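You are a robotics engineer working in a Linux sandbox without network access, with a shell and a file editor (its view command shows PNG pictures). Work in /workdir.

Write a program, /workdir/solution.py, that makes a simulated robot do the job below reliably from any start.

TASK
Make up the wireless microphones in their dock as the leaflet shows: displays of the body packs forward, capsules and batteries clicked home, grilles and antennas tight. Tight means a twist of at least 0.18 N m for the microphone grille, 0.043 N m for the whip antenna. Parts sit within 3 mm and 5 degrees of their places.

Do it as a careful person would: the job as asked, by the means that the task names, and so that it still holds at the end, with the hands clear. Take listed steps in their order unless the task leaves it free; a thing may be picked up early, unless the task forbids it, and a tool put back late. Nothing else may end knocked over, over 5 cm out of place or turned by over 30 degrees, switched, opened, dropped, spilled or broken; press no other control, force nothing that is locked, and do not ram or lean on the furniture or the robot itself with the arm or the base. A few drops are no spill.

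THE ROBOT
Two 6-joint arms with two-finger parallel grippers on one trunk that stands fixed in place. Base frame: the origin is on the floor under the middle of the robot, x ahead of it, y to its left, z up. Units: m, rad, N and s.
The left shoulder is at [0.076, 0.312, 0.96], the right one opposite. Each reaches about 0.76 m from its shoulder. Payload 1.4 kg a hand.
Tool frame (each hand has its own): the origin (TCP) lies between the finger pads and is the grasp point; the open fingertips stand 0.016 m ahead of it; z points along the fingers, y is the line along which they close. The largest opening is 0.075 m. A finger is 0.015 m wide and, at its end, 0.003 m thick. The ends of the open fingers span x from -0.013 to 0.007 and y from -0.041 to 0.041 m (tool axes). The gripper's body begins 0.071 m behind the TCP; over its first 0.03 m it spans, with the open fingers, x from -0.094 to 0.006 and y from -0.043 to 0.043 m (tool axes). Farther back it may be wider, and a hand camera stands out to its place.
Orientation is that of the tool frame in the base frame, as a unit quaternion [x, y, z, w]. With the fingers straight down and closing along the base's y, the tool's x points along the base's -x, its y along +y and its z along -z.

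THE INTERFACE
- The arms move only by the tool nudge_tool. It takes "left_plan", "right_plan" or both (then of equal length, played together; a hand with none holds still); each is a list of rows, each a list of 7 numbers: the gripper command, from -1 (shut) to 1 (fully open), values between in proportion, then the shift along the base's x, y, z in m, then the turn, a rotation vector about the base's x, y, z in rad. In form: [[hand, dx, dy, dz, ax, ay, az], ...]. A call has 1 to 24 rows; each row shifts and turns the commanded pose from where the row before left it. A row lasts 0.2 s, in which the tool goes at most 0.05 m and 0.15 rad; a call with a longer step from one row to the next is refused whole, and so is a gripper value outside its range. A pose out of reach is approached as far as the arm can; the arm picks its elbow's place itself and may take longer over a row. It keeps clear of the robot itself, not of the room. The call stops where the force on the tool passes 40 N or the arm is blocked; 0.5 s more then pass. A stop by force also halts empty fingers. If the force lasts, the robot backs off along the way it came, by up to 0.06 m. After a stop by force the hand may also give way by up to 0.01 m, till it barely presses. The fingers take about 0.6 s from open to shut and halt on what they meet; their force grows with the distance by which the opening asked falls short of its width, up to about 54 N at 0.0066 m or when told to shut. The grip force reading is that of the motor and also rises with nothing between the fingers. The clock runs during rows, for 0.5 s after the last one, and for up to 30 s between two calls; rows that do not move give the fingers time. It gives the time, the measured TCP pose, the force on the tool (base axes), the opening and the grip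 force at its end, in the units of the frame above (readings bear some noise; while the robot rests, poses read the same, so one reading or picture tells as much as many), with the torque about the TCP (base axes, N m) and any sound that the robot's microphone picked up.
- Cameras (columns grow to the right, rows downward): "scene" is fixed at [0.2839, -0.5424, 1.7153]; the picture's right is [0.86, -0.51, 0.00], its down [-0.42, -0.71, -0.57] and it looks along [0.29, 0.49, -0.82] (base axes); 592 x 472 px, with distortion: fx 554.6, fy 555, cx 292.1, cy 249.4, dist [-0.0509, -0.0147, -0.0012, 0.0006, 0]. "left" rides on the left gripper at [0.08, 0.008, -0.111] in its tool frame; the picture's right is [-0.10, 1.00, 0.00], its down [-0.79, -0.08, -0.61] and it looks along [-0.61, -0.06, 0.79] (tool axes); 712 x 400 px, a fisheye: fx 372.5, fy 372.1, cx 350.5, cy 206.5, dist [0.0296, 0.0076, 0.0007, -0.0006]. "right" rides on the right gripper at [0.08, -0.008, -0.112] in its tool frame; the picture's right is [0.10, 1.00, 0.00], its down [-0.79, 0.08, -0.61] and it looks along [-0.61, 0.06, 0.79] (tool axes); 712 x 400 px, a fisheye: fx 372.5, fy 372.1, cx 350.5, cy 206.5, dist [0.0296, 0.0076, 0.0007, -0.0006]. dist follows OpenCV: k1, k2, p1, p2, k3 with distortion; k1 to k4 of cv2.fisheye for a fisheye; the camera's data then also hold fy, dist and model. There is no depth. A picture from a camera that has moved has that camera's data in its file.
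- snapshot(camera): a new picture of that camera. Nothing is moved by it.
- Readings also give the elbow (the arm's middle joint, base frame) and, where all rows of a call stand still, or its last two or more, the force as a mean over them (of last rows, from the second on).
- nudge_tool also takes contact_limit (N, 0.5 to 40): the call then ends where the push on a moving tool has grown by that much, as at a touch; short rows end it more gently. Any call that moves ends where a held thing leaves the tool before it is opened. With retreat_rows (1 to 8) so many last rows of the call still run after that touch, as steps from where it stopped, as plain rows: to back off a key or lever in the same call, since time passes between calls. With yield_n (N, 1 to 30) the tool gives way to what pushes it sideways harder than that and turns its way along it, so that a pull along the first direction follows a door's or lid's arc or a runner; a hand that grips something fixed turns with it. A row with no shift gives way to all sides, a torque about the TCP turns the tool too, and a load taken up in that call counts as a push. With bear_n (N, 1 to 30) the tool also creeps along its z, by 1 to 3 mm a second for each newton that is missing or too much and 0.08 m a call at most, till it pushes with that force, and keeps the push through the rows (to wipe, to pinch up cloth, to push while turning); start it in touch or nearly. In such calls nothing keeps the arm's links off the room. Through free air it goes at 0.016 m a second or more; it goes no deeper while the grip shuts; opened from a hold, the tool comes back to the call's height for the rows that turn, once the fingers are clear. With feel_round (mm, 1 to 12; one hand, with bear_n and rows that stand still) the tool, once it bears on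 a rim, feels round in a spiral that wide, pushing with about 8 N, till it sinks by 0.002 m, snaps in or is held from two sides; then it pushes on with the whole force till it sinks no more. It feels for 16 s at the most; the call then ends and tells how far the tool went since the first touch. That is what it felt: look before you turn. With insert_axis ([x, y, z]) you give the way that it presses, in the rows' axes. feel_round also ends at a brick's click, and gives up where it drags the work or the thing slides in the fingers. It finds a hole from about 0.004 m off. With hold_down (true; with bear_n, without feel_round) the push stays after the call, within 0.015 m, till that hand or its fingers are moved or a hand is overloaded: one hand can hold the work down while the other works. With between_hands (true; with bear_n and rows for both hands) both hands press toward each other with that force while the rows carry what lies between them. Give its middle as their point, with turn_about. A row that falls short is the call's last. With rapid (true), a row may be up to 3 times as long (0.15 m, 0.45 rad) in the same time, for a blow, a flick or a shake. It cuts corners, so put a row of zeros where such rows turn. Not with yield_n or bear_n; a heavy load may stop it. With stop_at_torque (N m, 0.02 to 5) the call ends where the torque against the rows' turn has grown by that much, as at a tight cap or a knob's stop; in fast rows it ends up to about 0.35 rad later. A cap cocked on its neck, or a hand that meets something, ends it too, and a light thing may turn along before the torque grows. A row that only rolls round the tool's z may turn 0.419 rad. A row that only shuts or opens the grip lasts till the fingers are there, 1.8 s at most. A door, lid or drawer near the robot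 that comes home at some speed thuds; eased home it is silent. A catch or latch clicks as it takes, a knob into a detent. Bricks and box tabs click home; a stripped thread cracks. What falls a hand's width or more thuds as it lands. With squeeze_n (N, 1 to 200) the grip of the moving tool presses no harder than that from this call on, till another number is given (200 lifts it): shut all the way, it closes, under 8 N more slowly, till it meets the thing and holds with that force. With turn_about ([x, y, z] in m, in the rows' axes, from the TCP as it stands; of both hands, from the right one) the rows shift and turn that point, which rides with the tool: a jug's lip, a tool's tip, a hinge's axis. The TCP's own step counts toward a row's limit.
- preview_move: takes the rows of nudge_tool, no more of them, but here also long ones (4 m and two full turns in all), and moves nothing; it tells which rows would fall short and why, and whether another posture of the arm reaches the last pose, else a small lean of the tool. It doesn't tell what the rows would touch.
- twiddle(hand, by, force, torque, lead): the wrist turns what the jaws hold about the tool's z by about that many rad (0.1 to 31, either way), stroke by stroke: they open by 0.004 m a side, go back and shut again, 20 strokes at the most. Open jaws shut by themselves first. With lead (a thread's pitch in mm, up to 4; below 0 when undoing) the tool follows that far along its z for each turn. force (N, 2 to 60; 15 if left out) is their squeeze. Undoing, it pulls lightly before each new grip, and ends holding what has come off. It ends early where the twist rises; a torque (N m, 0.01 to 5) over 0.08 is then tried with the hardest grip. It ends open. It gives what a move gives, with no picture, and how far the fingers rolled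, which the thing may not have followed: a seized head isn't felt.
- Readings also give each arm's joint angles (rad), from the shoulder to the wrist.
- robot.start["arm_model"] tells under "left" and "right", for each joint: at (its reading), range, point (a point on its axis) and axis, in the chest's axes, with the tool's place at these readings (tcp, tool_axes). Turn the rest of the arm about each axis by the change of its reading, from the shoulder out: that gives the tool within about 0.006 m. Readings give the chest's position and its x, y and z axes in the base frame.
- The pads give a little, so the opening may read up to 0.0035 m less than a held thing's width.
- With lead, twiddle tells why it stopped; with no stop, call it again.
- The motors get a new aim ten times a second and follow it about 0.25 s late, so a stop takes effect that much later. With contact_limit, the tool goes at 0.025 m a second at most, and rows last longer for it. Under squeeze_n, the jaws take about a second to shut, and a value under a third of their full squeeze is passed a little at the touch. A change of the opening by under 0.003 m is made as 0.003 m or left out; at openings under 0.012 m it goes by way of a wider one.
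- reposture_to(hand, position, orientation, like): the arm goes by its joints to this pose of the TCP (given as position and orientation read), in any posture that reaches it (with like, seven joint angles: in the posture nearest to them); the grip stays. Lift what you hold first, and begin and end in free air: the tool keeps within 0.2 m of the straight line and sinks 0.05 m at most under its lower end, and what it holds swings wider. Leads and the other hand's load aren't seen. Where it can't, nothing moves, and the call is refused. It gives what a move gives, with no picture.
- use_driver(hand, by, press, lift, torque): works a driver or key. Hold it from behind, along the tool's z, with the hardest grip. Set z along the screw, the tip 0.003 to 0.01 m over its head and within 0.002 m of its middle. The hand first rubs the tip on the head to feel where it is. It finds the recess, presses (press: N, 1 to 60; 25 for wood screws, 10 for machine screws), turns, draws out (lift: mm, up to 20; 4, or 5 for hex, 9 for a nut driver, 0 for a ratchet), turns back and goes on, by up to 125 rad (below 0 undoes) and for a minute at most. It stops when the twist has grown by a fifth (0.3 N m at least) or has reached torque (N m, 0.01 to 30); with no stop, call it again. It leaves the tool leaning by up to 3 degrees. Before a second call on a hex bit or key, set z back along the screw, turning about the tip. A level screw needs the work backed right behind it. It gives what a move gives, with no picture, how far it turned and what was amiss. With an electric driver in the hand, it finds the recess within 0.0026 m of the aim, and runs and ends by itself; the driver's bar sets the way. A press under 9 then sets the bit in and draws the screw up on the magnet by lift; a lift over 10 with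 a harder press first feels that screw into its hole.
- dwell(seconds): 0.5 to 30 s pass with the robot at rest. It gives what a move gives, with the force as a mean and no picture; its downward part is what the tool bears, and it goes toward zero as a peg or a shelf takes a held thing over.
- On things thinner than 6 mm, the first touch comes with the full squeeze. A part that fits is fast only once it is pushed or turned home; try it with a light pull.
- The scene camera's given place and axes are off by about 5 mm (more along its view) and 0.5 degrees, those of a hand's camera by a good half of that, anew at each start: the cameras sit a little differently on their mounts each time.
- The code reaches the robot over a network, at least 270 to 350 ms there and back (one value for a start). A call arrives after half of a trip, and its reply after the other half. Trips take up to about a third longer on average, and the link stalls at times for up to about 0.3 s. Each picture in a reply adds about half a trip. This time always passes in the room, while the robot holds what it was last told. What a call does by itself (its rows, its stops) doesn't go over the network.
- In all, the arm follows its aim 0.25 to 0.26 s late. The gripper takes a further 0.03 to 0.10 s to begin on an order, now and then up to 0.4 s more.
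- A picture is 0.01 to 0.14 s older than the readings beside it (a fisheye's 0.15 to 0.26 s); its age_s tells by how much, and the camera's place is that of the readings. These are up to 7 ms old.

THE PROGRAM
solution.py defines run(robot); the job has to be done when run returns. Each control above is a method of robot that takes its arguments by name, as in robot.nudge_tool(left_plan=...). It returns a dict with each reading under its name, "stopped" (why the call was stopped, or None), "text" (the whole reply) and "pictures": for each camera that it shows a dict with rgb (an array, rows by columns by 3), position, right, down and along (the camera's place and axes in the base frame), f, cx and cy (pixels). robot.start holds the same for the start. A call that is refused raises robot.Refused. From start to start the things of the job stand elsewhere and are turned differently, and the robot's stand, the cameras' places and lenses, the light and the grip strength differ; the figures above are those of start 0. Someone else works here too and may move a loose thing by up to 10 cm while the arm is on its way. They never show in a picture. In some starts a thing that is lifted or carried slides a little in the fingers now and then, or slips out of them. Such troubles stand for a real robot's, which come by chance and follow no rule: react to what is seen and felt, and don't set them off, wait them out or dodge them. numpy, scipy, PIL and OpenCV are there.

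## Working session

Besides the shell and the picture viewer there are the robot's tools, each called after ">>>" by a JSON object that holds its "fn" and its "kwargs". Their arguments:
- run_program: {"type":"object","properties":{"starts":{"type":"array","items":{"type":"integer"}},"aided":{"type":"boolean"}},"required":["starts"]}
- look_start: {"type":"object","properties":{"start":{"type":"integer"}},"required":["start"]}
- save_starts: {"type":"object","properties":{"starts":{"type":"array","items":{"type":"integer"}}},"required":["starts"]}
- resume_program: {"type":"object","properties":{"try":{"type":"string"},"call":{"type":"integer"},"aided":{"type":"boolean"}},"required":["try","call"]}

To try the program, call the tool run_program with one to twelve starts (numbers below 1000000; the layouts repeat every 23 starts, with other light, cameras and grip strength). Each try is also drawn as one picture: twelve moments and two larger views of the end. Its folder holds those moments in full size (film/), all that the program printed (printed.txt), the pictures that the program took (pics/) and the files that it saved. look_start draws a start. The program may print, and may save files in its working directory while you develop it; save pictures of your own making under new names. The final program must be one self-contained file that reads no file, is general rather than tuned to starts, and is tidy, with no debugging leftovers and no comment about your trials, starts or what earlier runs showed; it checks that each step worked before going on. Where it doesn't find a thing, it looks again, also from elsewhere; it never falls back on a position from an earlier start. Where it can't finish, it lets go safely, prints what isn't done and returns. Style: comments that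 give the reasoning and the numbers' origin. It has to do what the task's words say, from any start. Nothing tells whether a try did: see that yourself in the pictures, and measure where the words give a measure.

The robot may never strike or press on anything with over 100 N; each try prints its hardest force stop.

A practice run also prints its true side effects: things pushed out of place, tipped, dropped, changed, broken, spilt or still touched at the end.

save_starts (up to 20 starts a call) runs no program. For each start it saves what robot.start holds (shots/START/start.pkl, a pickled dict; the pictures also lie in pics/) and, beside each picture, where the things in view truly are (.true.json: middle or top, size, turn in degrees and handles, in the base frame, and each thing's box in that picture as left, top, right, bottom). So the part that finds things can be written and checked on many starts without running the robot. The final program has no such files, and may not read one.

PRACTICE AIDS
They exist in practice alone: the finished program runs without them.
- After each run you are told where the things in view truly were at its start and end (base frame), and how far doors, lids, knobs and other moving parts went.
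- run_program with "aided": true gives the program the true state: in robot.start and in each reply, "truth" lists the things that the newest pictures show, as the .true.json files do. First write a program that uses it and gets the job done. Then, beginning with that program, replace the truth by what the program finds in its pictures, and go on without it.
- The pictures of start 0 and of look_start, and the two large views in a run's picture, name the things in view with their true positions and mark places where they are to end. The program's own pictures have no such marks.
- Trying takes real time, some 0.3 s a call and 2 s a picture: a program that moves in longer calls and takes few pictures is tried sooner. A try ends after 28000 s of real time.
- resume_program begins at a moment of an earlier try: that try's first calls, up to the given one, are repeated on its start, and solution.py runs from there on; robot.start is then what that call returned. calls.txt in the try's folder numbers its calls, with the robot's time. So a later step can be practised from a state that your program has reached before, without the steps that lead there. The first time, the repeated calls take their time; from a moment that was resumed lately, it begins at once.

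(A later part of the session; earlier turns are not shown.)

View /workdir/view/a.png

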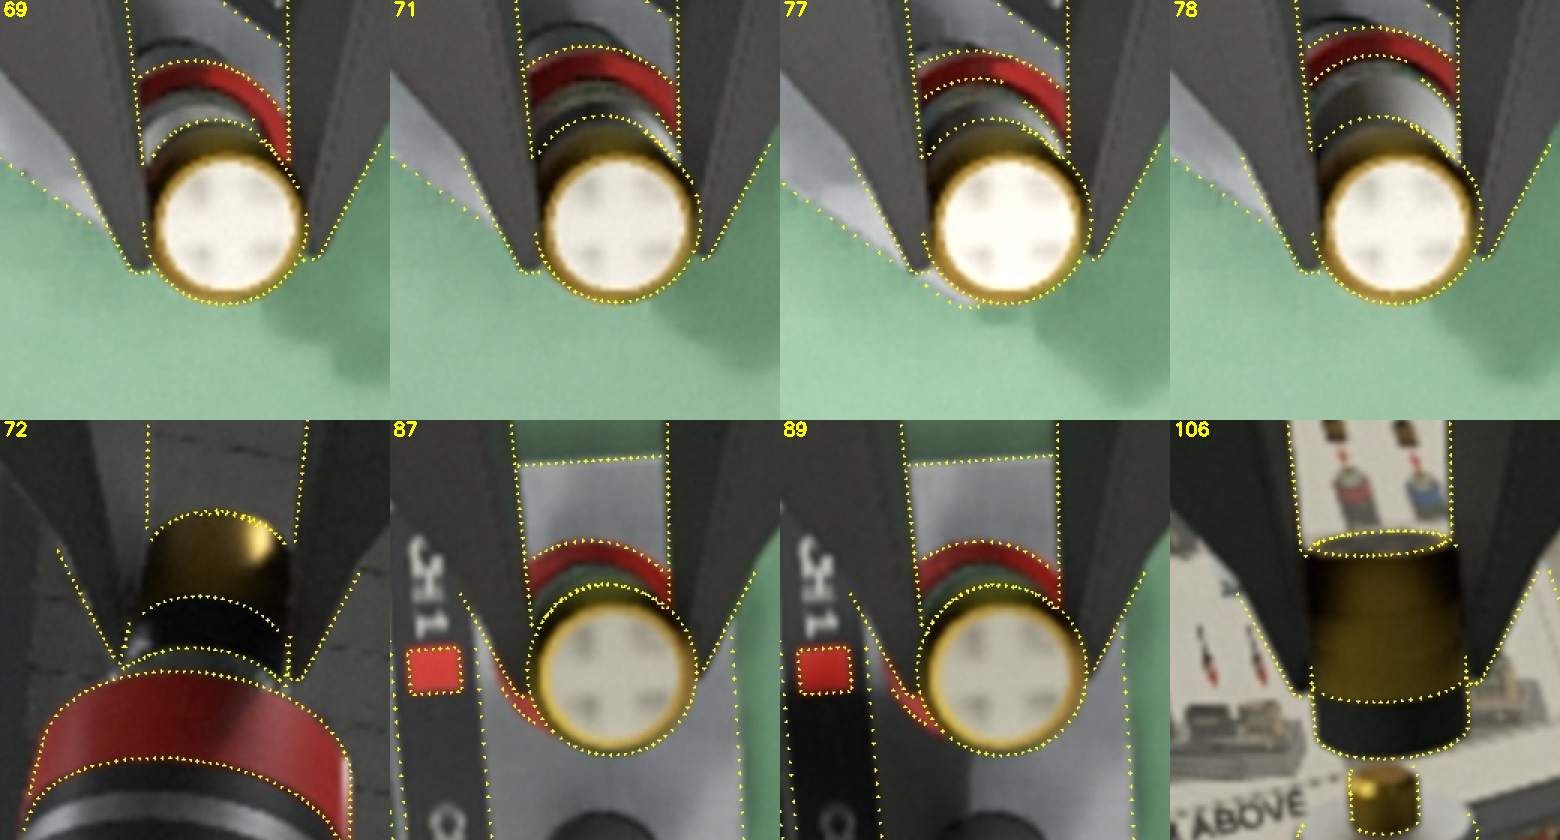

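```bash
cd /workdir && export OPENBLAS_NUM_THREADS=1 PYTHONPATH=$PYTHONPATH:dev; python3 dev/ovs.py 056_start154 3 0.8 - 6 8 9 10 27 104 163 164 165; cat > /tmp/x.py <<'E'
from offline import *
import re,builtins
G=load(); globals().update(G); P=builtins.print
for d in sorted(glob.glob('runs/056_*')):
    n=int(re.search(r'CHECKPOINT (\d+)',open(d+'/dbg.txt').read())[1]); run=d[5:]
    job=restore(Spy(Tape(run,n)),run,n); w=job.world
    P(run,n,[t.name for t in w.lost],' '.join('%s:%.1f'%(t.name[:4],t.grain*1e3) for t in w.things))
R={}
for f in glob.glob('shots/*/pics/*.true.json'):
    for t in json.load(open(f))['things']: R.setdefault(t['name'],set()).add(round(float(reach_to(np.array(t['centre']))),2))
for k,v in R.items(): P(k,min(v),sorted(v)[-3:])
E
python3 /tmp/x.py
```

```text
056_start138 38 [] leaf:inf dock:1.5 hold:1.3 beig:1.5 blac:1.5 batt:1.2 hand:2.0 hand:1.2 batt:1.2 gril:1.2 gril:1.3 ante:1.2 ante:1.2 red :1.3 blue:1.2 caps:1.4 caps:1.2
056_start146 38 [] dock:1.5 hand:1.3 hand:1.4 blac:1.3 gril:1.3 gril:1.3 red :1.3 blue:1.2 leaf:inf batt:inf batt:1.3 caps:1.6 hold:1.2 beig:1.4 caps:1.2 ante:1.1 ante:1.1
056_start147 38 [] dock:1.5 hand:1.2 hand:1.2 beig:1.3 gril:1.2 blue:1.2 red :1.4 caps:1.4 caps:1.3 leaf:inf blac:1.2 gril:1.4 hold:1.2 batt:1.3 ante:1.1 ante:1.1 batt:1.2
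056_start148 38 [] leaf:inf dock:1.6 hand:1.2 hand:1.2 beig:1.2 gril:1.3 blac:1.3 red :1.6 blue:1.4 hold:2.5 gril:1.1 batt:1.2 batt:1.4 ante:1.2 caps:1.2 ante:1.1 caps:1.3
056_start153 38 [] leaf:inf dock:1.5 hold:1.8 beig:1.4 batt:1.3 gril:1.4 gril:1.4 batt:1.3 ante:1.1 ante:1.2 red :1.7 hand:1.2 blac:1.3 caps:1.2 caps:1.3 blue:1.2 hand:1.4
056_start154 88 ['antenna', 'antenna'] hand:0.4 red :1.2 hand:0.5 leaf:inf dock:1.6 gril:0.5 batt:0.9 caps:1.2 gril:1.1 blue:0.7 hold:inf blac:0.5 beig:1.3 caps:0.9 batt:1.0
056_start155 38 [] leaf:2.5 dock:1.6 hold:1.3 beig:1.3 blac:1.4 batt:1.5 hand:1.2 hand:1.4 batt:1.2 gril:1.3 gril:1.2 blue:1.4 red :1.4 ante:1.1 caps:1.2 ante:1.2 caps:1.3
056_start156 38 [] leaf:inf dock:1.4 hold:1.3 beig:1.2 batt:1.4 batt:1.2 blac:1.1 hand:1.3 gril:1.7 gril:1.5 blue:1.4 ante:1.2 ante:1.1 red :1.4 hand:1.2 caps:1.3 caps:1.2
056_start157 38 [] hand:1.3 hand:1.2 batt:1.1 hold:1.2 blac:1.2 gril:1.2 batt:1.2 leaf:inf blue:1.2 dock:1.5 red :1.2 beig:1.1 gril:1.2 caps:1.3 caps:1.2 ante:1.1 ante:1.1
056_start158 38 [] dock:1.4 hold:1.3 batt:1.5 batt:1.4 beig:1.2 hand:1.2 hand:1.2 gril:1.6 gril:1.2 blac:1.2 red :1.2 blue:1.1 ante:1.1 ante:1.2 caps:1.3 leaf:inf caps:2.4
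056_start159 38 [] leaf:2.4 hand:1.3 hand:1.3 batt:1.2 beig:1.3 blac:1.4 gril:1.2 caps:1.4 dock:1.3 gril:1.1 batt:1.4 blue:1.4 caps:1.3 red :1.3 hold:1.2 ante:1.1 ante:1.1
056_start160 38 [] hold:1.9 dock:1.5 blac:1.1 batt:1.3 gril:1.2 batt:1.2 gril:1.1 ante:1.1 ante:1.2 leaf:inf hand:1.2 hand:1.2 red :1.2 caps:1.2 caps:1.4 blue:1.4 beig:1.3
charging dock 0.4 [0.66, 0.67, 0.7]
microphone handle 0.23 [0.57, 0.6, 0.62]
red channel ring 0.25 [0.5, 0.57, 0.72]
blue channel ring 0.15 [0.46, 0.48, 0.5]
black body pack 0.21 [0.61, 0.64, 0.7]
beige body pack 0.27 [0.59, 0.61, 0.62]
microphone capsule 0.24 [0.57, 0.61, 0.62]
microphone grille 0.19 [0.64, 0.67, 0.68]
whip antenna 0.24 [0.51, 0.54, 0.55]
slim battery 0.29 [0.6, 0.64, 0.68]
parts holder 0.28 [0.44, 0.47, 0.49]
```

View /workdir/view/a.png

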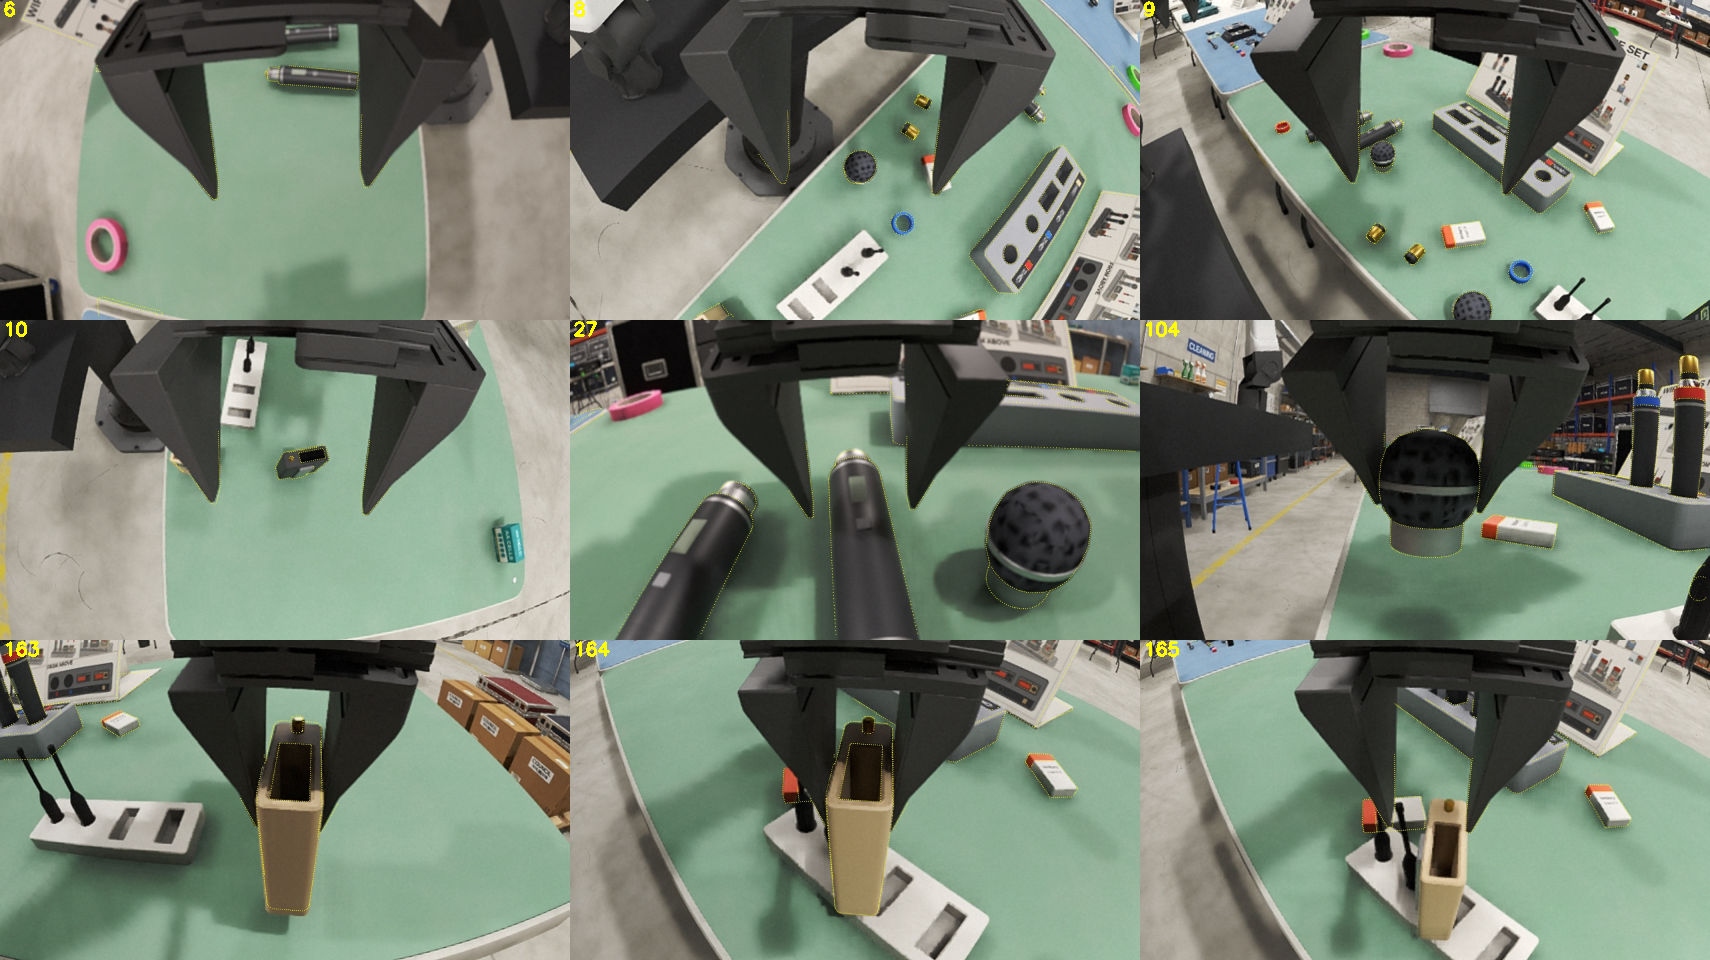

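```bash
cd /workdir && awk '/== CH3 black pack/{p=1} /== CH4 beige/{p=0} p' runs/056_start148/dbg.txt | grep -v "creep\|retrace" | cut -c1-170 | head -90; echo; awk '/== CH4 beige/{p=1} /== CH3 antenna/{p=0} p' runs/056_start138/dbg.txt | grep -v "creep\|retrace" | cut -c1-170 | head -20
```

```text
== CH3 black pack  t=1492
   look 125 [819] right 1.3s  
  relocate beige pack [] 2.2 right 20.0 10 0
   look 126 [823] right 0.1s  
   look 127 [826] right 1.4s poor:beige pack 254/0.58 
   look 128 [834] right 0.2s  
   look 129 [837] right 0.9s  
   weight beige pack [0.9]
   look 130 [846] right 0.2s  
  legs [('right', 65, 3, 1.5, 2.8)]
   look 131 [850] right 0.1s  
   look 132 [853] right 0.1s  
   look 133 [860] right 0.2s  
   look 134 [865] right 0.1s  
   weight black pack [0.8]
   look 135 [875] right 0.1s  
  legs [('right', 65, 3, 0.9, 2.9)]
   look 136 [877] right 0.1s  
   look 137 [881] right 0.1s  
   look 138 [887] right 0.1s  
   look 139 [889] right 0.1s  
   weight black pack [1.]
   look 140 [901] right 0.1s  
  legs [('right', 65, 3, 0.9, 2.8)]
   look 141 [903] right 0.1s  
   look 142 [907] right 0.1s  
   look 143 [911] right 0.1s  
   look 144 [913] right 0.1s  
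   weight black pack [0.8]
   look 145 [924] right 0.1s  
  legs [('right', 65, 3, 0.9, 2.7)]
   look 146 [926] right 0.1s  
   look 147 [930] right 0.1s  
   look 148 [936] right 0.1s  
   look 149 [938] right 0.1s  
   weight black pack [0.9]
   look 150 [948] right 0.1s  
  legs [('right', 65, 3, 0.9, 2.7)]
   look 151 [950] right 0.1s  
   look 152 [954] right 0.1s  
   look 153 [958] right 0.1s  
   look 154 [960] right 0.1s  
   weight black pack [0.7]
   look 155 [970] right 0.1s  
  legs [('right', 65, 3, 0.9, 2.7)]
   look 156 [972] right 0.1s  
   look 157 [976] right 0.1s  
   look 158 [981] right 0.1s  
   look 159 [983] right 0.1s  
   weight black pack [0.9]
   look 160 [992] right 0.1s  
  legs [('right', 65, 3, 0.9, 2.7)]
   look 161 [994] right 0.1s  
   look 162 [997] right 0.1s  
   look 163 [1004] right 0.1s  
   look 164 [1006] right 0.1s  
   weight black pack [0.8]
   look 165 [1016] right 0.1s  
CH3 black pack: the black pack took too many grasps
   look 166 [1021] scene 1.2s poor:black pack 24/0.46 
== CH3 black pack  t=1775
  legs [('right', 65, 3, 0.9, 2.7)]
   look 167 [1026] right 0.1s  
   look 168 [1030] right 0.1s  
   look 169 [1035] right 0.1s  
   look 170 [1037] right 0.1s  
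   weight black pack [0.8]
   look 171 [1047] right 0.1s  
  legs [('right', 65, 3, 0.9, 2.7)]
   look 172 [1049] right 0.1s  
   look 173 [1054] right 0.1s  
   look 174 [1059] right 0.1s  
   look 175 [1064] right 0.1s  
   weight black pack [1.]
   look 176 [1074] right 0.1s  
  legs [('right', 65, 3, 0.9, 2.7)]
   look 177 [1076] right 0.1s  
   look 178 [1080] right 0.1s  
   look 179 [1084] right 0.1s  
   look 180 [1086] right 0.1s  
   weight black pack [0.9]
   look 181 [1095] right 0.1s  
  legs [('right', 65, 3, 0.9, 2.7)]
   look 182 [1097] right 0.1s  
   look 183 [1101] right 0.1s  
   look 184 [1106] right 0.1s  
   look 185 [1108] right 0.1s  
   weight black pack [0.9]
   look 186 [1118] right 0.1s  
  legs [('right', 65, 3, 0.9, 2.7)]

== CH4 beige pack  t=1885
  legs [('left', 10, 10, 0.7, 2.1), ('right', 70, 2, 2.5, 1.6)]
   look 164 [1097] left 1.1s  
   look 165 [1103] left 3.6s poor:beige pack 305/0.50 
   look 166 [1109] left 0.4s poor:beige pack 286/0.58 
   look 167 [1112] left 0.1s  
   weight beige pack [1.]
   look 168 [1123] left 1.5s poor:beige pack 237/0.57 
  legs [('right', 70, 2, 1.3, 1.5)]
   look 169 [1130] right 0.3s poor:red ring 13/0.55, blue ring 17/0.59 
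   look 170 [1133] right 0.2s poor:blue ring 15/0.47 
   look 171 [1137] right 0.2s  
   look 172 [1142] right 0.3s  
   look 173 [1147] left 0.4s poor:blue ring 16/0.39 
   look 174 [1148] right 0.1s  
   look 175 [1150] left 0.4s poor:blue ring 17/0.43 
   look 176 [1151] right 0.1s  
   hop [0. 0.] lined up [ 0.8 -0.1  2.9  3.5  3.6 -1.4] beige (760 -93 834 y-66 t1)
   set in [ 0.2  1.3 -3.8  2.5 10.5  1.7] beige (760 -91 827 y-65 t2)
   look 177 [1164] left 0.3s poor:red ring 33/0.59, blue ring 17/0.48 
```

```bash
cd /workdir && sed -n 60,201p src/f_plan.py
```

```text
    """The poses that can't be told from T, as far as jaws that close level can use them."""
    if shape is BATTERY:
        return T @ rot_z(np.array([0, np.pi]))
    if shape not in ROUND:
        return T[None]
    if abs(T[2, 2]) > 0.9:
        return T @ rot_z(np.arange(0, 360, 10) * DEG)
    poses = T @ rot_z(np.arctan2(T[2, 1], T[2, 0]) + np.array([0, np.pi]))
    return np.concatenate([poses, poses @ upside_down(shape)]) if shape in RINGS else poses


def strain(q):
    """The cost of a posture: joints near their ends, an elbow nearly straight, a wrist bent far sideways."""
    room = joint_room(q)
    cost = 2.5 * np.exp(-np.maximum(room, 0) / 0.12) + 0.8 * np.exp(-np.maximum(q[..., 2] - ELBOW_BEND, 0) / 0.3)
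    return np.where((room > 0.05) & (q[..., 2] > ELBOW_BEND + 0.12), cost + 0.35 * q[..., 4] ** 2, NO)


def toll_for(thing, T):
    """The cost of putting a thing down in a pose. A battery that stands on its end tips easily."""
    return 1.2 + 2.5 * (thing.shape is BATTERY and T[2, 2] > 0.9)


def hardest_push(side, q, point):
    """The robot calls its arm blocked when a wrist joint gives way by 0.45 rad, which takes 4.5 N m."""
    return 4.2 / np.maximum(np.abs(levers(side, q, point)[..., 3:]).max(-1), 0.01)


class Station:
    """A pose of a part with the cost of each arm, equivalent pose and grasp there.

    Reach is cheap to reckon and done at once; room is looked at only when a plan wants the station.
    The hand has to be able to back off, to `lift` the part and to open by `gap`; with `swing`, to turn
    it clockwise by so many steps of 10 degrees; with `pushing`, it should be able to bear down hard.
    `skews` are the angles, seen from above, by which the jaws may be out of square with the part.
    """

    def __init__(self, world, thing, T, lift=0.03, gap=APPROACH_GAP, grasps=None, toll=0.0, swing=0, pushing=False, skews=(0,)):
        self.world, self.thing, self.T, self.lift, self.gap, self.swing = world, thing, T, lift, gap, swing
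        self.grasps, self.checked, self.skewed = grasps or GRASPS[thing.shape], False, any(skews)
        middle, poses = shift(place(T, thing.shape.centre)), alike(thing.shape, T)
        self.poses = np.concatenate([middle @ rot_z(skew) @ inverse(middle) @ poses for skew in skews[:len(skews) if len(poses) < 5 else 1]])
        self.opening = np.minimum(self.grasps.width + gap, WIDEST)
        tools = self.poses[:, None] @ self.grasps.T
        # The jaws have to close level and come from above or from the side.
        usable = (np.abs(tools[..., 2, 1]) < 0.3) & (tools[..., 2, 2] < 0.2)
        self.cost = np.full((2,) + usable.shape, NO)

        def reach_cost(arm, tools):
            q = arm.joints(self.stops(tools))
            weak = np.maximum(28 - hardest_push(arm.side, q[0], FINGER_EDGE), 0) if pushing else 0
            return strain(q).max(0) + toll + 0.3 * weak

        for arm, cost in zip(world.arms, self.cost):
            cost[usable] = in_batches(partial(reach_cost, arm), 1000, tools[usable])

    def stops(self, tools):
        """These tool poses as they are, backed off, lifted, and half backed off."""
        return np.array([tools, tools @ shift(0, 0, -BACK_OFF), shift(0, 0, self.lift) @ tools, tools @ shift(0, 0, -BACK_OFF / 2)])

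    def room(self, arm, stop, v, g):
        return self.world.room(arm, arm.joints(self.stops(self.poses[v] @ self.grasps.T[g])[stop]), self.opening[g], low=True,
                               instead={self.thing: None if stop == 2 else self.T}, partner=(arm.partner.home, WIDEST))

    def check(self):
        if self.checked:
            return self
        for arm, cost in zip(self.world.arms, self.cost):
            for stop, weight in enumerate((3, 2, 1, 0)):
                room = in_batches(partial(self.room, arm, stop), 200, *np.nonzero(cost < NO))
                cost[cost < NO] += np.where(room > 0.5 * MM, weight * np.exp(-np.abs(room) / (3.5 * MM)), NO)
        self.cost = np.max([np.roll(self.cost, steps, 1) for steps in range(self.swing + 1)], 0)
        self.checked = True
        return self

    def best(self):
        return self.cost.min(1)

    def pose_for(self, a, g):
        return self.poses[self.cost[a, :, g].argmin()]


def plan_legs(start, goal, stops):
    """The cheapest chain of (arm index, grasp index, from, to) between two stations, or None."""
    start.check()
    goal.check()
    grasp_cost = start.grasps.cost
    while True:
        via = np.array([stop.best() for stop in stops]).reshape((len(stops),) + start.best().shape)
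        # holding[n][arm, grasp]: the cost of having the part in that grasp after putting it down n times
        holding, came = [start.best() + grasp_cost], []
        for _ in range(3 if stops else 0):
            arriving = (holding[-1] + via).reshape(len(stops), -1)
            leaving = arriving.min(1)[:, None, None] + via + grasp_cost
            came.append((leaving.argmin(0), arriving.argmin(1)))
            holding.append(leaving.min(0))
        totals = np.array(holding) + goal.best()
        if not np.isfinite(totals.min()):
            return None
        n, a, g = np.unravel_index(totals.argmin(), totals.shape)
        legs, to = [], goal
        for stop_for, grasp_for in reversed(came[:n]):
            s = stop_for[a, g]
            legs.insert(0, (a, g, stops[s], to))
            to, (a, g) = stops[s], np.unravel_index(grasp_for[s], via.shape[1:])
        legs.insert(0, (a, g, start, to))
        unchecked = [leg[3] for leg in legs if not leg[3].checked]
        if not unchecked:
            return legs
        for stop in unchecked:
            stop.check()


# Screwing. Straight down, the hands reach hardly any seat, so a hand takes the part from the side and
# swings round it, stroke by stroke.
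SWING_STEP = 5 * DEG
SWING_GAP = 12 * MM
TURNING = {GRILLE: GRASPS[GRILLE], ANTENNA: grasps_of(((0,), 12.8, ((22, 0),), (DEEP, SHALLOW)))}


def widest_swing(world, arm, thing, leant):
    """The best (cost, grasp, lowest heading, highest heading, heading to come and go by). Wide swings need few strokes.

    The hand has to be able to go along when the part gives way by `leant`.
    """
    grasps = TURNING[thing.shape]
    tools = thing.T @ rot_z(np.arange(0, 2 * np.pi - 1e-6, SWING_STEP))[:, None] @ grasps.T
    q = arm.joints(np.array([tools, tools @ shift(0, 0, -BACK_OFF)]))
    cost = np.where((tools[..., 2, 2] < 0.2) & (tools[..., 2, 0] < 0.1), strain(q) + grasps.cost, NO)
    cost[0, joint_room(arm.joints(leant @ tools)) < 0.03] = NO
    room = in_batches(lambda q: world.room(arm, q, grasps.width[0] + SWING_GAP, partner=(arm.partner.home, WIDEST)), 200, q[cost < NO])
    cost[cost < NO] += np.where(room > 2.5 * MM, 2 * np.exp(-np.abs(room) / (5 * MM)), NO)
    at, away = cost
    best, worst, entry = (NO,), at, away
    for steps in range(1, 21):
        worst, entry = np.maximum(worst, np.roll(at, -steps, 0)), np.minimum(entry, np.roll(away, -steps, 0))
        total = worst + 0.3 * entry + 30 / steps
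        k, g = np.unravel_index(total.argmin(), total.shape)
        if steps >= 5 and total[k, g] < best[0]:
            door = np.roll(away[:, g], -k)[:steps + 1].argmin()
            best = (total[k, g], g, *((k + np.array([0, steps, door])) * SWING_STEP))
    return best
```

```bash
cd /workdir && awk '/== CH3 black pack/{p=1} /== CH4 beige/{p=0} p' runs/056_start148/dbg.txt | grep "legs\|==\|hop\|result\|:" | grep -v look | cut -c1-170 | tail -n 12; echo; awk '/== CH4 beige/{p=1} /== CH3 antenna/{p=0} p' runs/056_start138/dbg.txt | grep -v "creep\|retrace" | cut -c1-170 | tail -n +21; cat dev/tr.sh; cat src/h_making_way.py
```

```text
  legs [('right', 65, 3, 0.9, 2.7)]
  legs [('right', 65, 3, 0.9, 2.7)]
CH3 black pack: the black pack took too many grasps
== CH3 black pack  t=1775
  legs [('right', 65, 3, 0.9, 2.7)]
  legs [('right', 65, 3, 0.9, 2.7)]
  legs [('right', 65, 3, 0.9, 2.7)]
  legs [('right', 65, 3, 0.9, 2.7)]
  legs [('right', 65, 3, 0.9, 2.7)]
  legs [('right', 65, 3, 0.9, 2.7)]
   hop [0. 0.] lined up [ 1.5  0.2  4.1 -2.7 -2.7 -3.3] black (639 -83 836 y-78 t0)
   result [0.9 0.1 0.4] true black pack c=[0.637, -0.085, 0.796] z=[0.752, 0.841] yaw -78.0 tilt 0; est-true [ 3.3  2.7 -0.7]

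   look 178 [1165] right 0.6s poor:dock 183/0.57 
   seen [ 0.1 -0.7  1.3 -8.9 14.   2. ] beige (759 -92 797 y-65 t1) dock(702 6 765 y-65 t0)
   weight beige pack [0.8]
   look 179 [1169] right 0.1s  
   result [0.4 0.2 0.5] true beige pack c=[0.758, -0.092, 0.796] z=[0.752, 0.841] yaw -65.0 tilt 0; est-true [-0.3 -2.  -1.1]
CHECKPOINT 1169
#!/bin/sh
# troubles of a run
for d in /workdir/runs/$1*; do echo "${d##*start}: $(grep -v '^   \|^  legs\|^==\|^CHECK\|^  drag [a-z ]* [0-9]* 0' $d/dbg.txt | cut -c1-100 | sed 's/is not where it was thought to be/NW/' | uniq -c | sed 's/^ *1 //; s/^ *//' | tr '\n' ';')"; done


# ----------------------------------------------------------------------------
# Making way, where no grasp brings a part to its seat
# ----------------------------------------------------------------------------
FINGERTIP = np.array([1.5, 0, 16.5]) * MM
HOLLOWS = {DOCK: [brick((x - 33.5, x + 33.5), (y - 12.5, y + 16.4), (10, 99), HOLE) for x, y in POCKETS],
           **dict.fromkeys(RINGS, [tube(13.5, -99, 99, HOLE)])}
PART_PULLS, DOCK_PULLS = (0.08, 0.14, 0.2, 0.26), (0.04, 0.07, 0.1, 0.14)
SQUARE = [{}, {'gap': RELEASE_GAP}]
SKEWED = [{'gap': 26 * MM, 'skews': np.array([-30, -15, 15, 30]) * DEG}]  # more askew, the jaws squeeze a part out
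# The walls beside and behind the dock's pockets: their middles (x, y), the way that they run, and their thickness.
WALLS = ((71, 10, 90, 15), (153.7, 10, 90, 16.5), (30, 37, 0, 25.5), (112, 37, 0, 25.5))
# A way to take hold of a thing for sliding it: `hitch` is the point of the thing that follows the hand, if that
# moves at an angle to the fingers that is within `angles`.
Hold = namedtuple('Hold', 'cost arm tool width hitch angles')


def trailed(thing, hitch, pull):
    """How a thing moves when a point of it is pulled along. The dock's far end follows that point as a trailer does."""
    move, tail = np.eye(4), place(thing.T, (-0.14, 0, 0))
    for k in range(8):
        at = hitch + pull * k / 8
        lever = (at - place(move, tail)) * [1, 1, 0]
        turn = np.cross(lever, pull / 8)[2] / (lever @ lever) * (thing.shape is DOCK)
        move = shift(at + pull / 8) @ rot_z(turn) @ shift(-at) @ move
    return move


def pinches(dock):
    """Sets of (tool poses, costs, width, hitch, angles) in which the jaws stand astride a wall of the dock."""
    tilt, turn, aside, depth = (a.ravel() for a in np.meshgrid(
        np.r_[-60:61:10] * DEG, [0, np.pi], np.r_[-16, -8:9:4, 16] * MM, np.r_[13, 17, 22] * MM))
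    for x, y, way, thickness in WALLS:
        wall = dock.T @ shift(x * MM, y * MM, DOCK_TOP * MM) @ rot_z(way * DEG)
        tools = wall @ rot_z(turn) @ shift(aside, 0, -depth) @ leaning(0, tilt) @ shift(-FINGERTIP)
        yield tools, 20 * np.abs(aside) - 100 * depth, thickness * MM, wall[:3, 3], (0, 180)


def hooks(thing, arm):
    """Likewise for the shut fingertips behind a thing or on its top, which draw it toward the wrist.

    From inside a ring they can only push it: drawn by its near rim, it rears up. Rolled on its side, the hand
    keeps its camera off the table and so reaches farther than for a grasp.
    """
    hitch = np.r_[thing.middle[:2], place(thing.T, thing.shape.skin)[:, 2].max()]
    behind = (np.r_[15 if thing.shape in RINGS else -9:70:6], np.r_[-5, 4, 6, 9, 15], (160, 180))
    for beyonds, depths, angles in [behind] + [(np.r_[0, 7], np.r_[4, 6, 9], (0, 65))] * (thing.shape in RINGS):
        tilt, roll, beyond, depth = (a.ravel() for a in np.meshgrid(
            np.r_[0:50:15, 50:74:3] * DEG, np.r_[-90, -60, 0, 60, 90] * DEG, beyonds * MM, depths * MM))
        for heading in np.arctan2(*(hitch - BASE[arm.side])[1::-1]) + np.arange(-60, 61, 20) * DEG:
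            tools = shift(hitch) @ rot_z(heading) @ shift(beyond, 0, -depth) @ leaning(0, tilt) @ rot_z(roll) @ shift(-FINGERTIP)
            yield tools, tilt + 20 * np.abs(beyond) - 200 * depth, 0.0, hitch, angles


class Mover(Fitter):
    def relocate(self, thing, spots, distance, kinds=SQUARE + SKEWED):
        """Put a loose thing down so far from these spots, by one of these kinds of grasp. Gives whether it could be."""
        world = self.world
        places = [T for T in world.places(thing) if np.linalg.norm((T[:3, 3] - spots)[:, :2], axis=1).min() > distance]
        stops = [Station(world, thing, shift(0, 0, 5 * MM) @ T, toll=toll_for(thing, T)) for T in places]
        for options in kinds * bool(stops):
            start = Station(world, thing, thing.T, **options).check()
            while (cost := start.best() + start.grasps.cost + [stop.best() for stop in stops]).min() < NO:
                s, a, g = np.unravel_index(cost.argmin(), cost.shape)
                if stops[s].checked:
                    print('  relocate', thing.name, list(options), '%.1f' % cost.min(), world.arms[a].side, TILTS[g % len(TILTS)] / DEG, g // len(TILTS), start.cost[a, :, g].argmin())  # DEV
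                    self.pick(world.arms[a], thing, start, g)
                    self.set_aside(world.arms[a], places)
                    return True
                stops[s].check()
        return False

    def move_blocker(self, thing, seat, shapes):
        """Put aside one of the fewest parts of these shapes that keep a thing from its seat. Gives whether there was one."""
        def works_without(parts):
            with self.world.supposing(dict.fromkeys(parts)):
                return self.plan(thing, seat)

        def distance(part):
            return np.linalg.norm(part.middle - spots, axis=1).min()

        spots = np.array([thing.middle, seat.at(0)[:3, 3]])
        parts = [t for t in self.world.things if t.loose and t.shape in shapes and t is not thing and distance(t) < 0.3]
        if not works_without(parts):
            return False
        for part in sorted(parts, key=distance, reverse=True):
            if len(parts) > 1 and works_without(set(parts) - {part}):
                parts.remove(part)
        return any(self.clear_up(part) or self.relocate(part, spots, 0.22) for part in parts)

    def holds(self, thing):
        """The ways to take hold of a thing for sliding it, the best first."""
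        world, found = self.world, []

        def room(arm, q, opening):
            points, thick = world.skin(arm, arm.frames(q), opening)
            points = place(inverse(thing.T), points)
            own = np.max([thing.shape.distance(points)] + [-hollow.distance(points) for hollow in HOLLOWS.get(thing.shape, [])], 0)
            others = world.room(arm, q, opening, instead={thing: None}, low=True, partner=(arm.partner.home, WIDEST))
            return np.minimum((own - thick).min(1), others)

        for arm in world.arms:
            for tools, cost, width, hitch, angles in pinches(thing) if thing.shape is DOCK else hooks(thing, arm):
                q = arm.joints(tools)
                cost = cost + strain(q)
                usable = np.nonzero(cost < NO)[0]
                if len(usable):
                    cost[usable[room(arm, q[usable], width and width + RELEASE_GAP) < (width and MM)]] = NO
                if cost.min() < NO:
                    found.append(Hold(cost.min(), arm, tools[cost.argmin()], width, tuple(hitch), angles))
        return sorted(found, key=lambda hold: hold.cost)

    def plan_drag(self, thing, outlook, lengths):
        """The best (outlook, hold, pull) among the shortest pulls that make `outlook()` finite."""
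        world, holds = self.world, self.holds(thing)
        others = [(t.shape, t.T) for t in world.things if t.root is not thing]
        table = CELLS[world.bare][:, :2]

        def suits(hold, pull, moves):
            if not hold.angles[0] <= angle_between(pull, hold.tool[:3, 2] * [1, 1, 0]) / DEG <= hold.angles[1]:
                return False
            for move in moves[::2]:
                q = hold.arm.joints(shift(0, 0, np.array([0, 0.04])) @ move @ hold.tool)
                with world.supposing({thing: move @ thing.T}):
                    if strain(q).max() == NO or world.room(hold.arm, q, hold.width, instead={thing: None}, low=True,
                                                           partner=(hold.arm.partner.home, WIDEST)).min() < 0:
                        return False
            return True

        for length in lengths:
            plans = []
            for angle, hitch in product(np.arange(0, 360, 15) * DEG, dict.fromkeys(hold.hitch for hold in holds)):
                pull = length * rot_z(angle)[:3, 0]
                moves = np.array([trailed(thing, hitch, share * pull) for share in np.linspace(0, 1, 9)])
                room = nearest(place(moves @ thing.T, thing.shape.skin), np.zeros(len(thing.shape.skin)), others)
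                if room.min() < min(room[0] - MM, 0.008) or not inside(table, place(moves[-1], thing.middle)[:2], 0.05):
                    continue
                if hold := next((hold for hold in holds if hold.hitch == hitch and suits(hold, pull, moves)), None):
                    with world.supposing({thing: moves[-1] @ thing.T}):
                        plans.append((outlook(), hold, pull))
            best = min(plans, key=lambda plan: plan[0], default=(NO, None, None))
            holds and print('  drag', thing.name, len(holds), length, np.array([plan[0] for plan in plans]))  # DEV
            if best[0] < NO:
                break
        return best

    def draw(self, thing, hold, pull):
        """Draw a thing along, in short steps. The soft arm would lag behind, so what each step misses by is made up for by a force.

        The dock's feet cling to the table harder than the wrist can pull, so the end that is held is raised a little.
        On a small part, the fingertips bear down.
        """
        def tool(distance, rise):
            return shift(0, 0, rise) @ trailed(thing, hold.hitch, distance * along) @ hold.tool

        def bear(T, forces):
            arm.follow([arm.joints(T)] * len(forces), speed=0.25, free=False, push=[(f, place(T, FINGERTIP)) for f in forces])
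            return place(T, FINGERTIP) - place(arm.T, FINGERTIP)

        arm, along, done, stalls = hold.arm, unit(pull), 0.0, 0
        force, most, rise = (3 * UP, 16, 10 * MM) if hold.width else (-1.2 * UP, 3, 0)
        try:
            for _ in range(70):
                if joint_room(arm.joints(tool(done + 8 * MM, np.array([0, rise])))).min() < 0:
                    break
                miss = bear(tool(done + 8 * MM, rise), [force]) * [1, 1, bool(rise)]
                print('   draw %.0f' % (done * 1e3), force, miss * 1e3, arm.force, gap(arm.T, arm.tool(arm.goal))[3:] * 1e3)  # DEV
                done += 8 * MM - miss @ along
                stalls += np.linalg.norm(force) > 0.99 * most and miss @ along > 6 * MM
                # Slack, and the give of the links, take up a centimetre or two.
                if done > np.linalg.norm(pull) + 0.015 or stalls > 3 or arm.width < hold.width - 5 * MM:
                    break
                give = arm.give_at(place(arm.T, FINGERTIP)) + MM * np.eye(3)
                force = force + 0.6 * (np.linalg.solve(give, miss) if rise else miss / (along @ give @ along))
                force *= min(most / np.linalg.norm(force), 1)
            done -= (force @ along + 2) * MM
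            bear(tool(done, 0), [share * force for share in (0.6, 0.3, 0)])
        finally:
            thing.move_to(trailed(thing, hold.hitch, done * along) @ thing.T)
            thing.grain, thing.fell = np.inf, True
            thing.shake(10)
            arm.allow_for_strain()

    def drag(self, thing, outlook, lengths):
        """Slide a thing over the table to where `outlook()` is least. Gives whether there was a way to."""
        cost, hold, pull = self.plan_drag(thing, outlook, lengths)
        if cost == NO:
            return False
        arm, planned = hold.arm, thing.T
        print('  drag', arm.side, 'tilt %.0f' % (np.arccos(-hold.tool[2, 2]) / DEG), 'roll %.0f' % (arm.joints(hold.tool)[5] / DEG), place(inverse(thing.T) @ hold.tool, FINGERTIP) * 1e3, pull * 1e3, tr(self.world, thing))  # DEV
        self.park(arm.partner)
        arm.open_to(hold.width and hold.width + RELEASE_GAP)
        self.travel(arm, arm.joints(shift(0, 0, 0.04) @ hold.tool))
        for lift in (0.03, 0.024) if hold.width else (0.02, 0.012):
            self.expect(arm, thing)
            since = thing.T @ inverse(planned) if hold.width else shift(thing.middle - place(planned, thing.shape.centre))
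            arm.go(shift(0, 0, lift) @ since @ hold.tool, within=1.5 * MM, point=FINGERTIP)
        arm.follow(arm.line(since @ hold.tool), speed=0.25, free=False)
        try:
            if hold.width:
                self.grip(arm, thing, hold.width, FULL_SQUEEZE, 5 * MM)
            self.draw(thing, hold._replace(tool=since @ hold.tool, hitch=place(since, hold.hitch)), pull)
        finally:
            if hold.width:
                arm.open_to(hold.width + RELEASE_GAP)
            self.withdraw(arm, shift(0, 0, 0.04) @ arm.T)
        arm.open_to(0.05)
        print('   thought', thing.middle * 1e3)  # DEV
        self.clear_up(thing)
        print('   now', thing.middle * 1e3, tr(self.world, thing))  # DEV
        return True

    def make_way(self, things, seat):
        """Move a part that stands in the way, else one of the things itself, else the dock. Gives whether anything was done."""
        world, dock = self.world, seat.base.root

        def grasp_cost(thing):
            return min(Station(world, thing, thing.T, **options).check().cost.min() + toll
                       for options, toll in ((SQUARE[0], 0), (SKEWED[0], 2)))

        def drag_cost(thing):
            cost = grasp_cost(thing)
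            return cost if cost < NO else 5 + self.plan_drag(thing, partial(grasp_cost, thing), PART_PULLS[:2])[0]

        def dock_is_in_the_way(thing):
            with world.supposing({t: None for t in world.things if t.root is dock}):
                return drag_cost(thing) < NO

        # An antenna is hard to take up from the table, so it leaves its holder only as the last resort.
        remedies = (lambda thing: self.move_blocker(thing, seat, set(GRASPS) - {ANTENNA}),
                    lambda thing: self.relocate(thing, thing.middle[None], 0.1, SQUARE),
                    lambda thing: self.drag(thing, partial(grasp_cost, thing), PART_PULLS),
                    lambda thing: self.relocate(thing, thing.middle[None], 0.1, SKEWED),
                    lambda thing: dock_is_in_the_way(thing) and self.drag(dock, partial(drag_cost, thing), DOCK_PULLS),
                    lambda thing: self.move_blocker(thing, seat, GRASPS))
        return any(remedy(thing) for remedy in remedies for thing in things if thing.loose)
```

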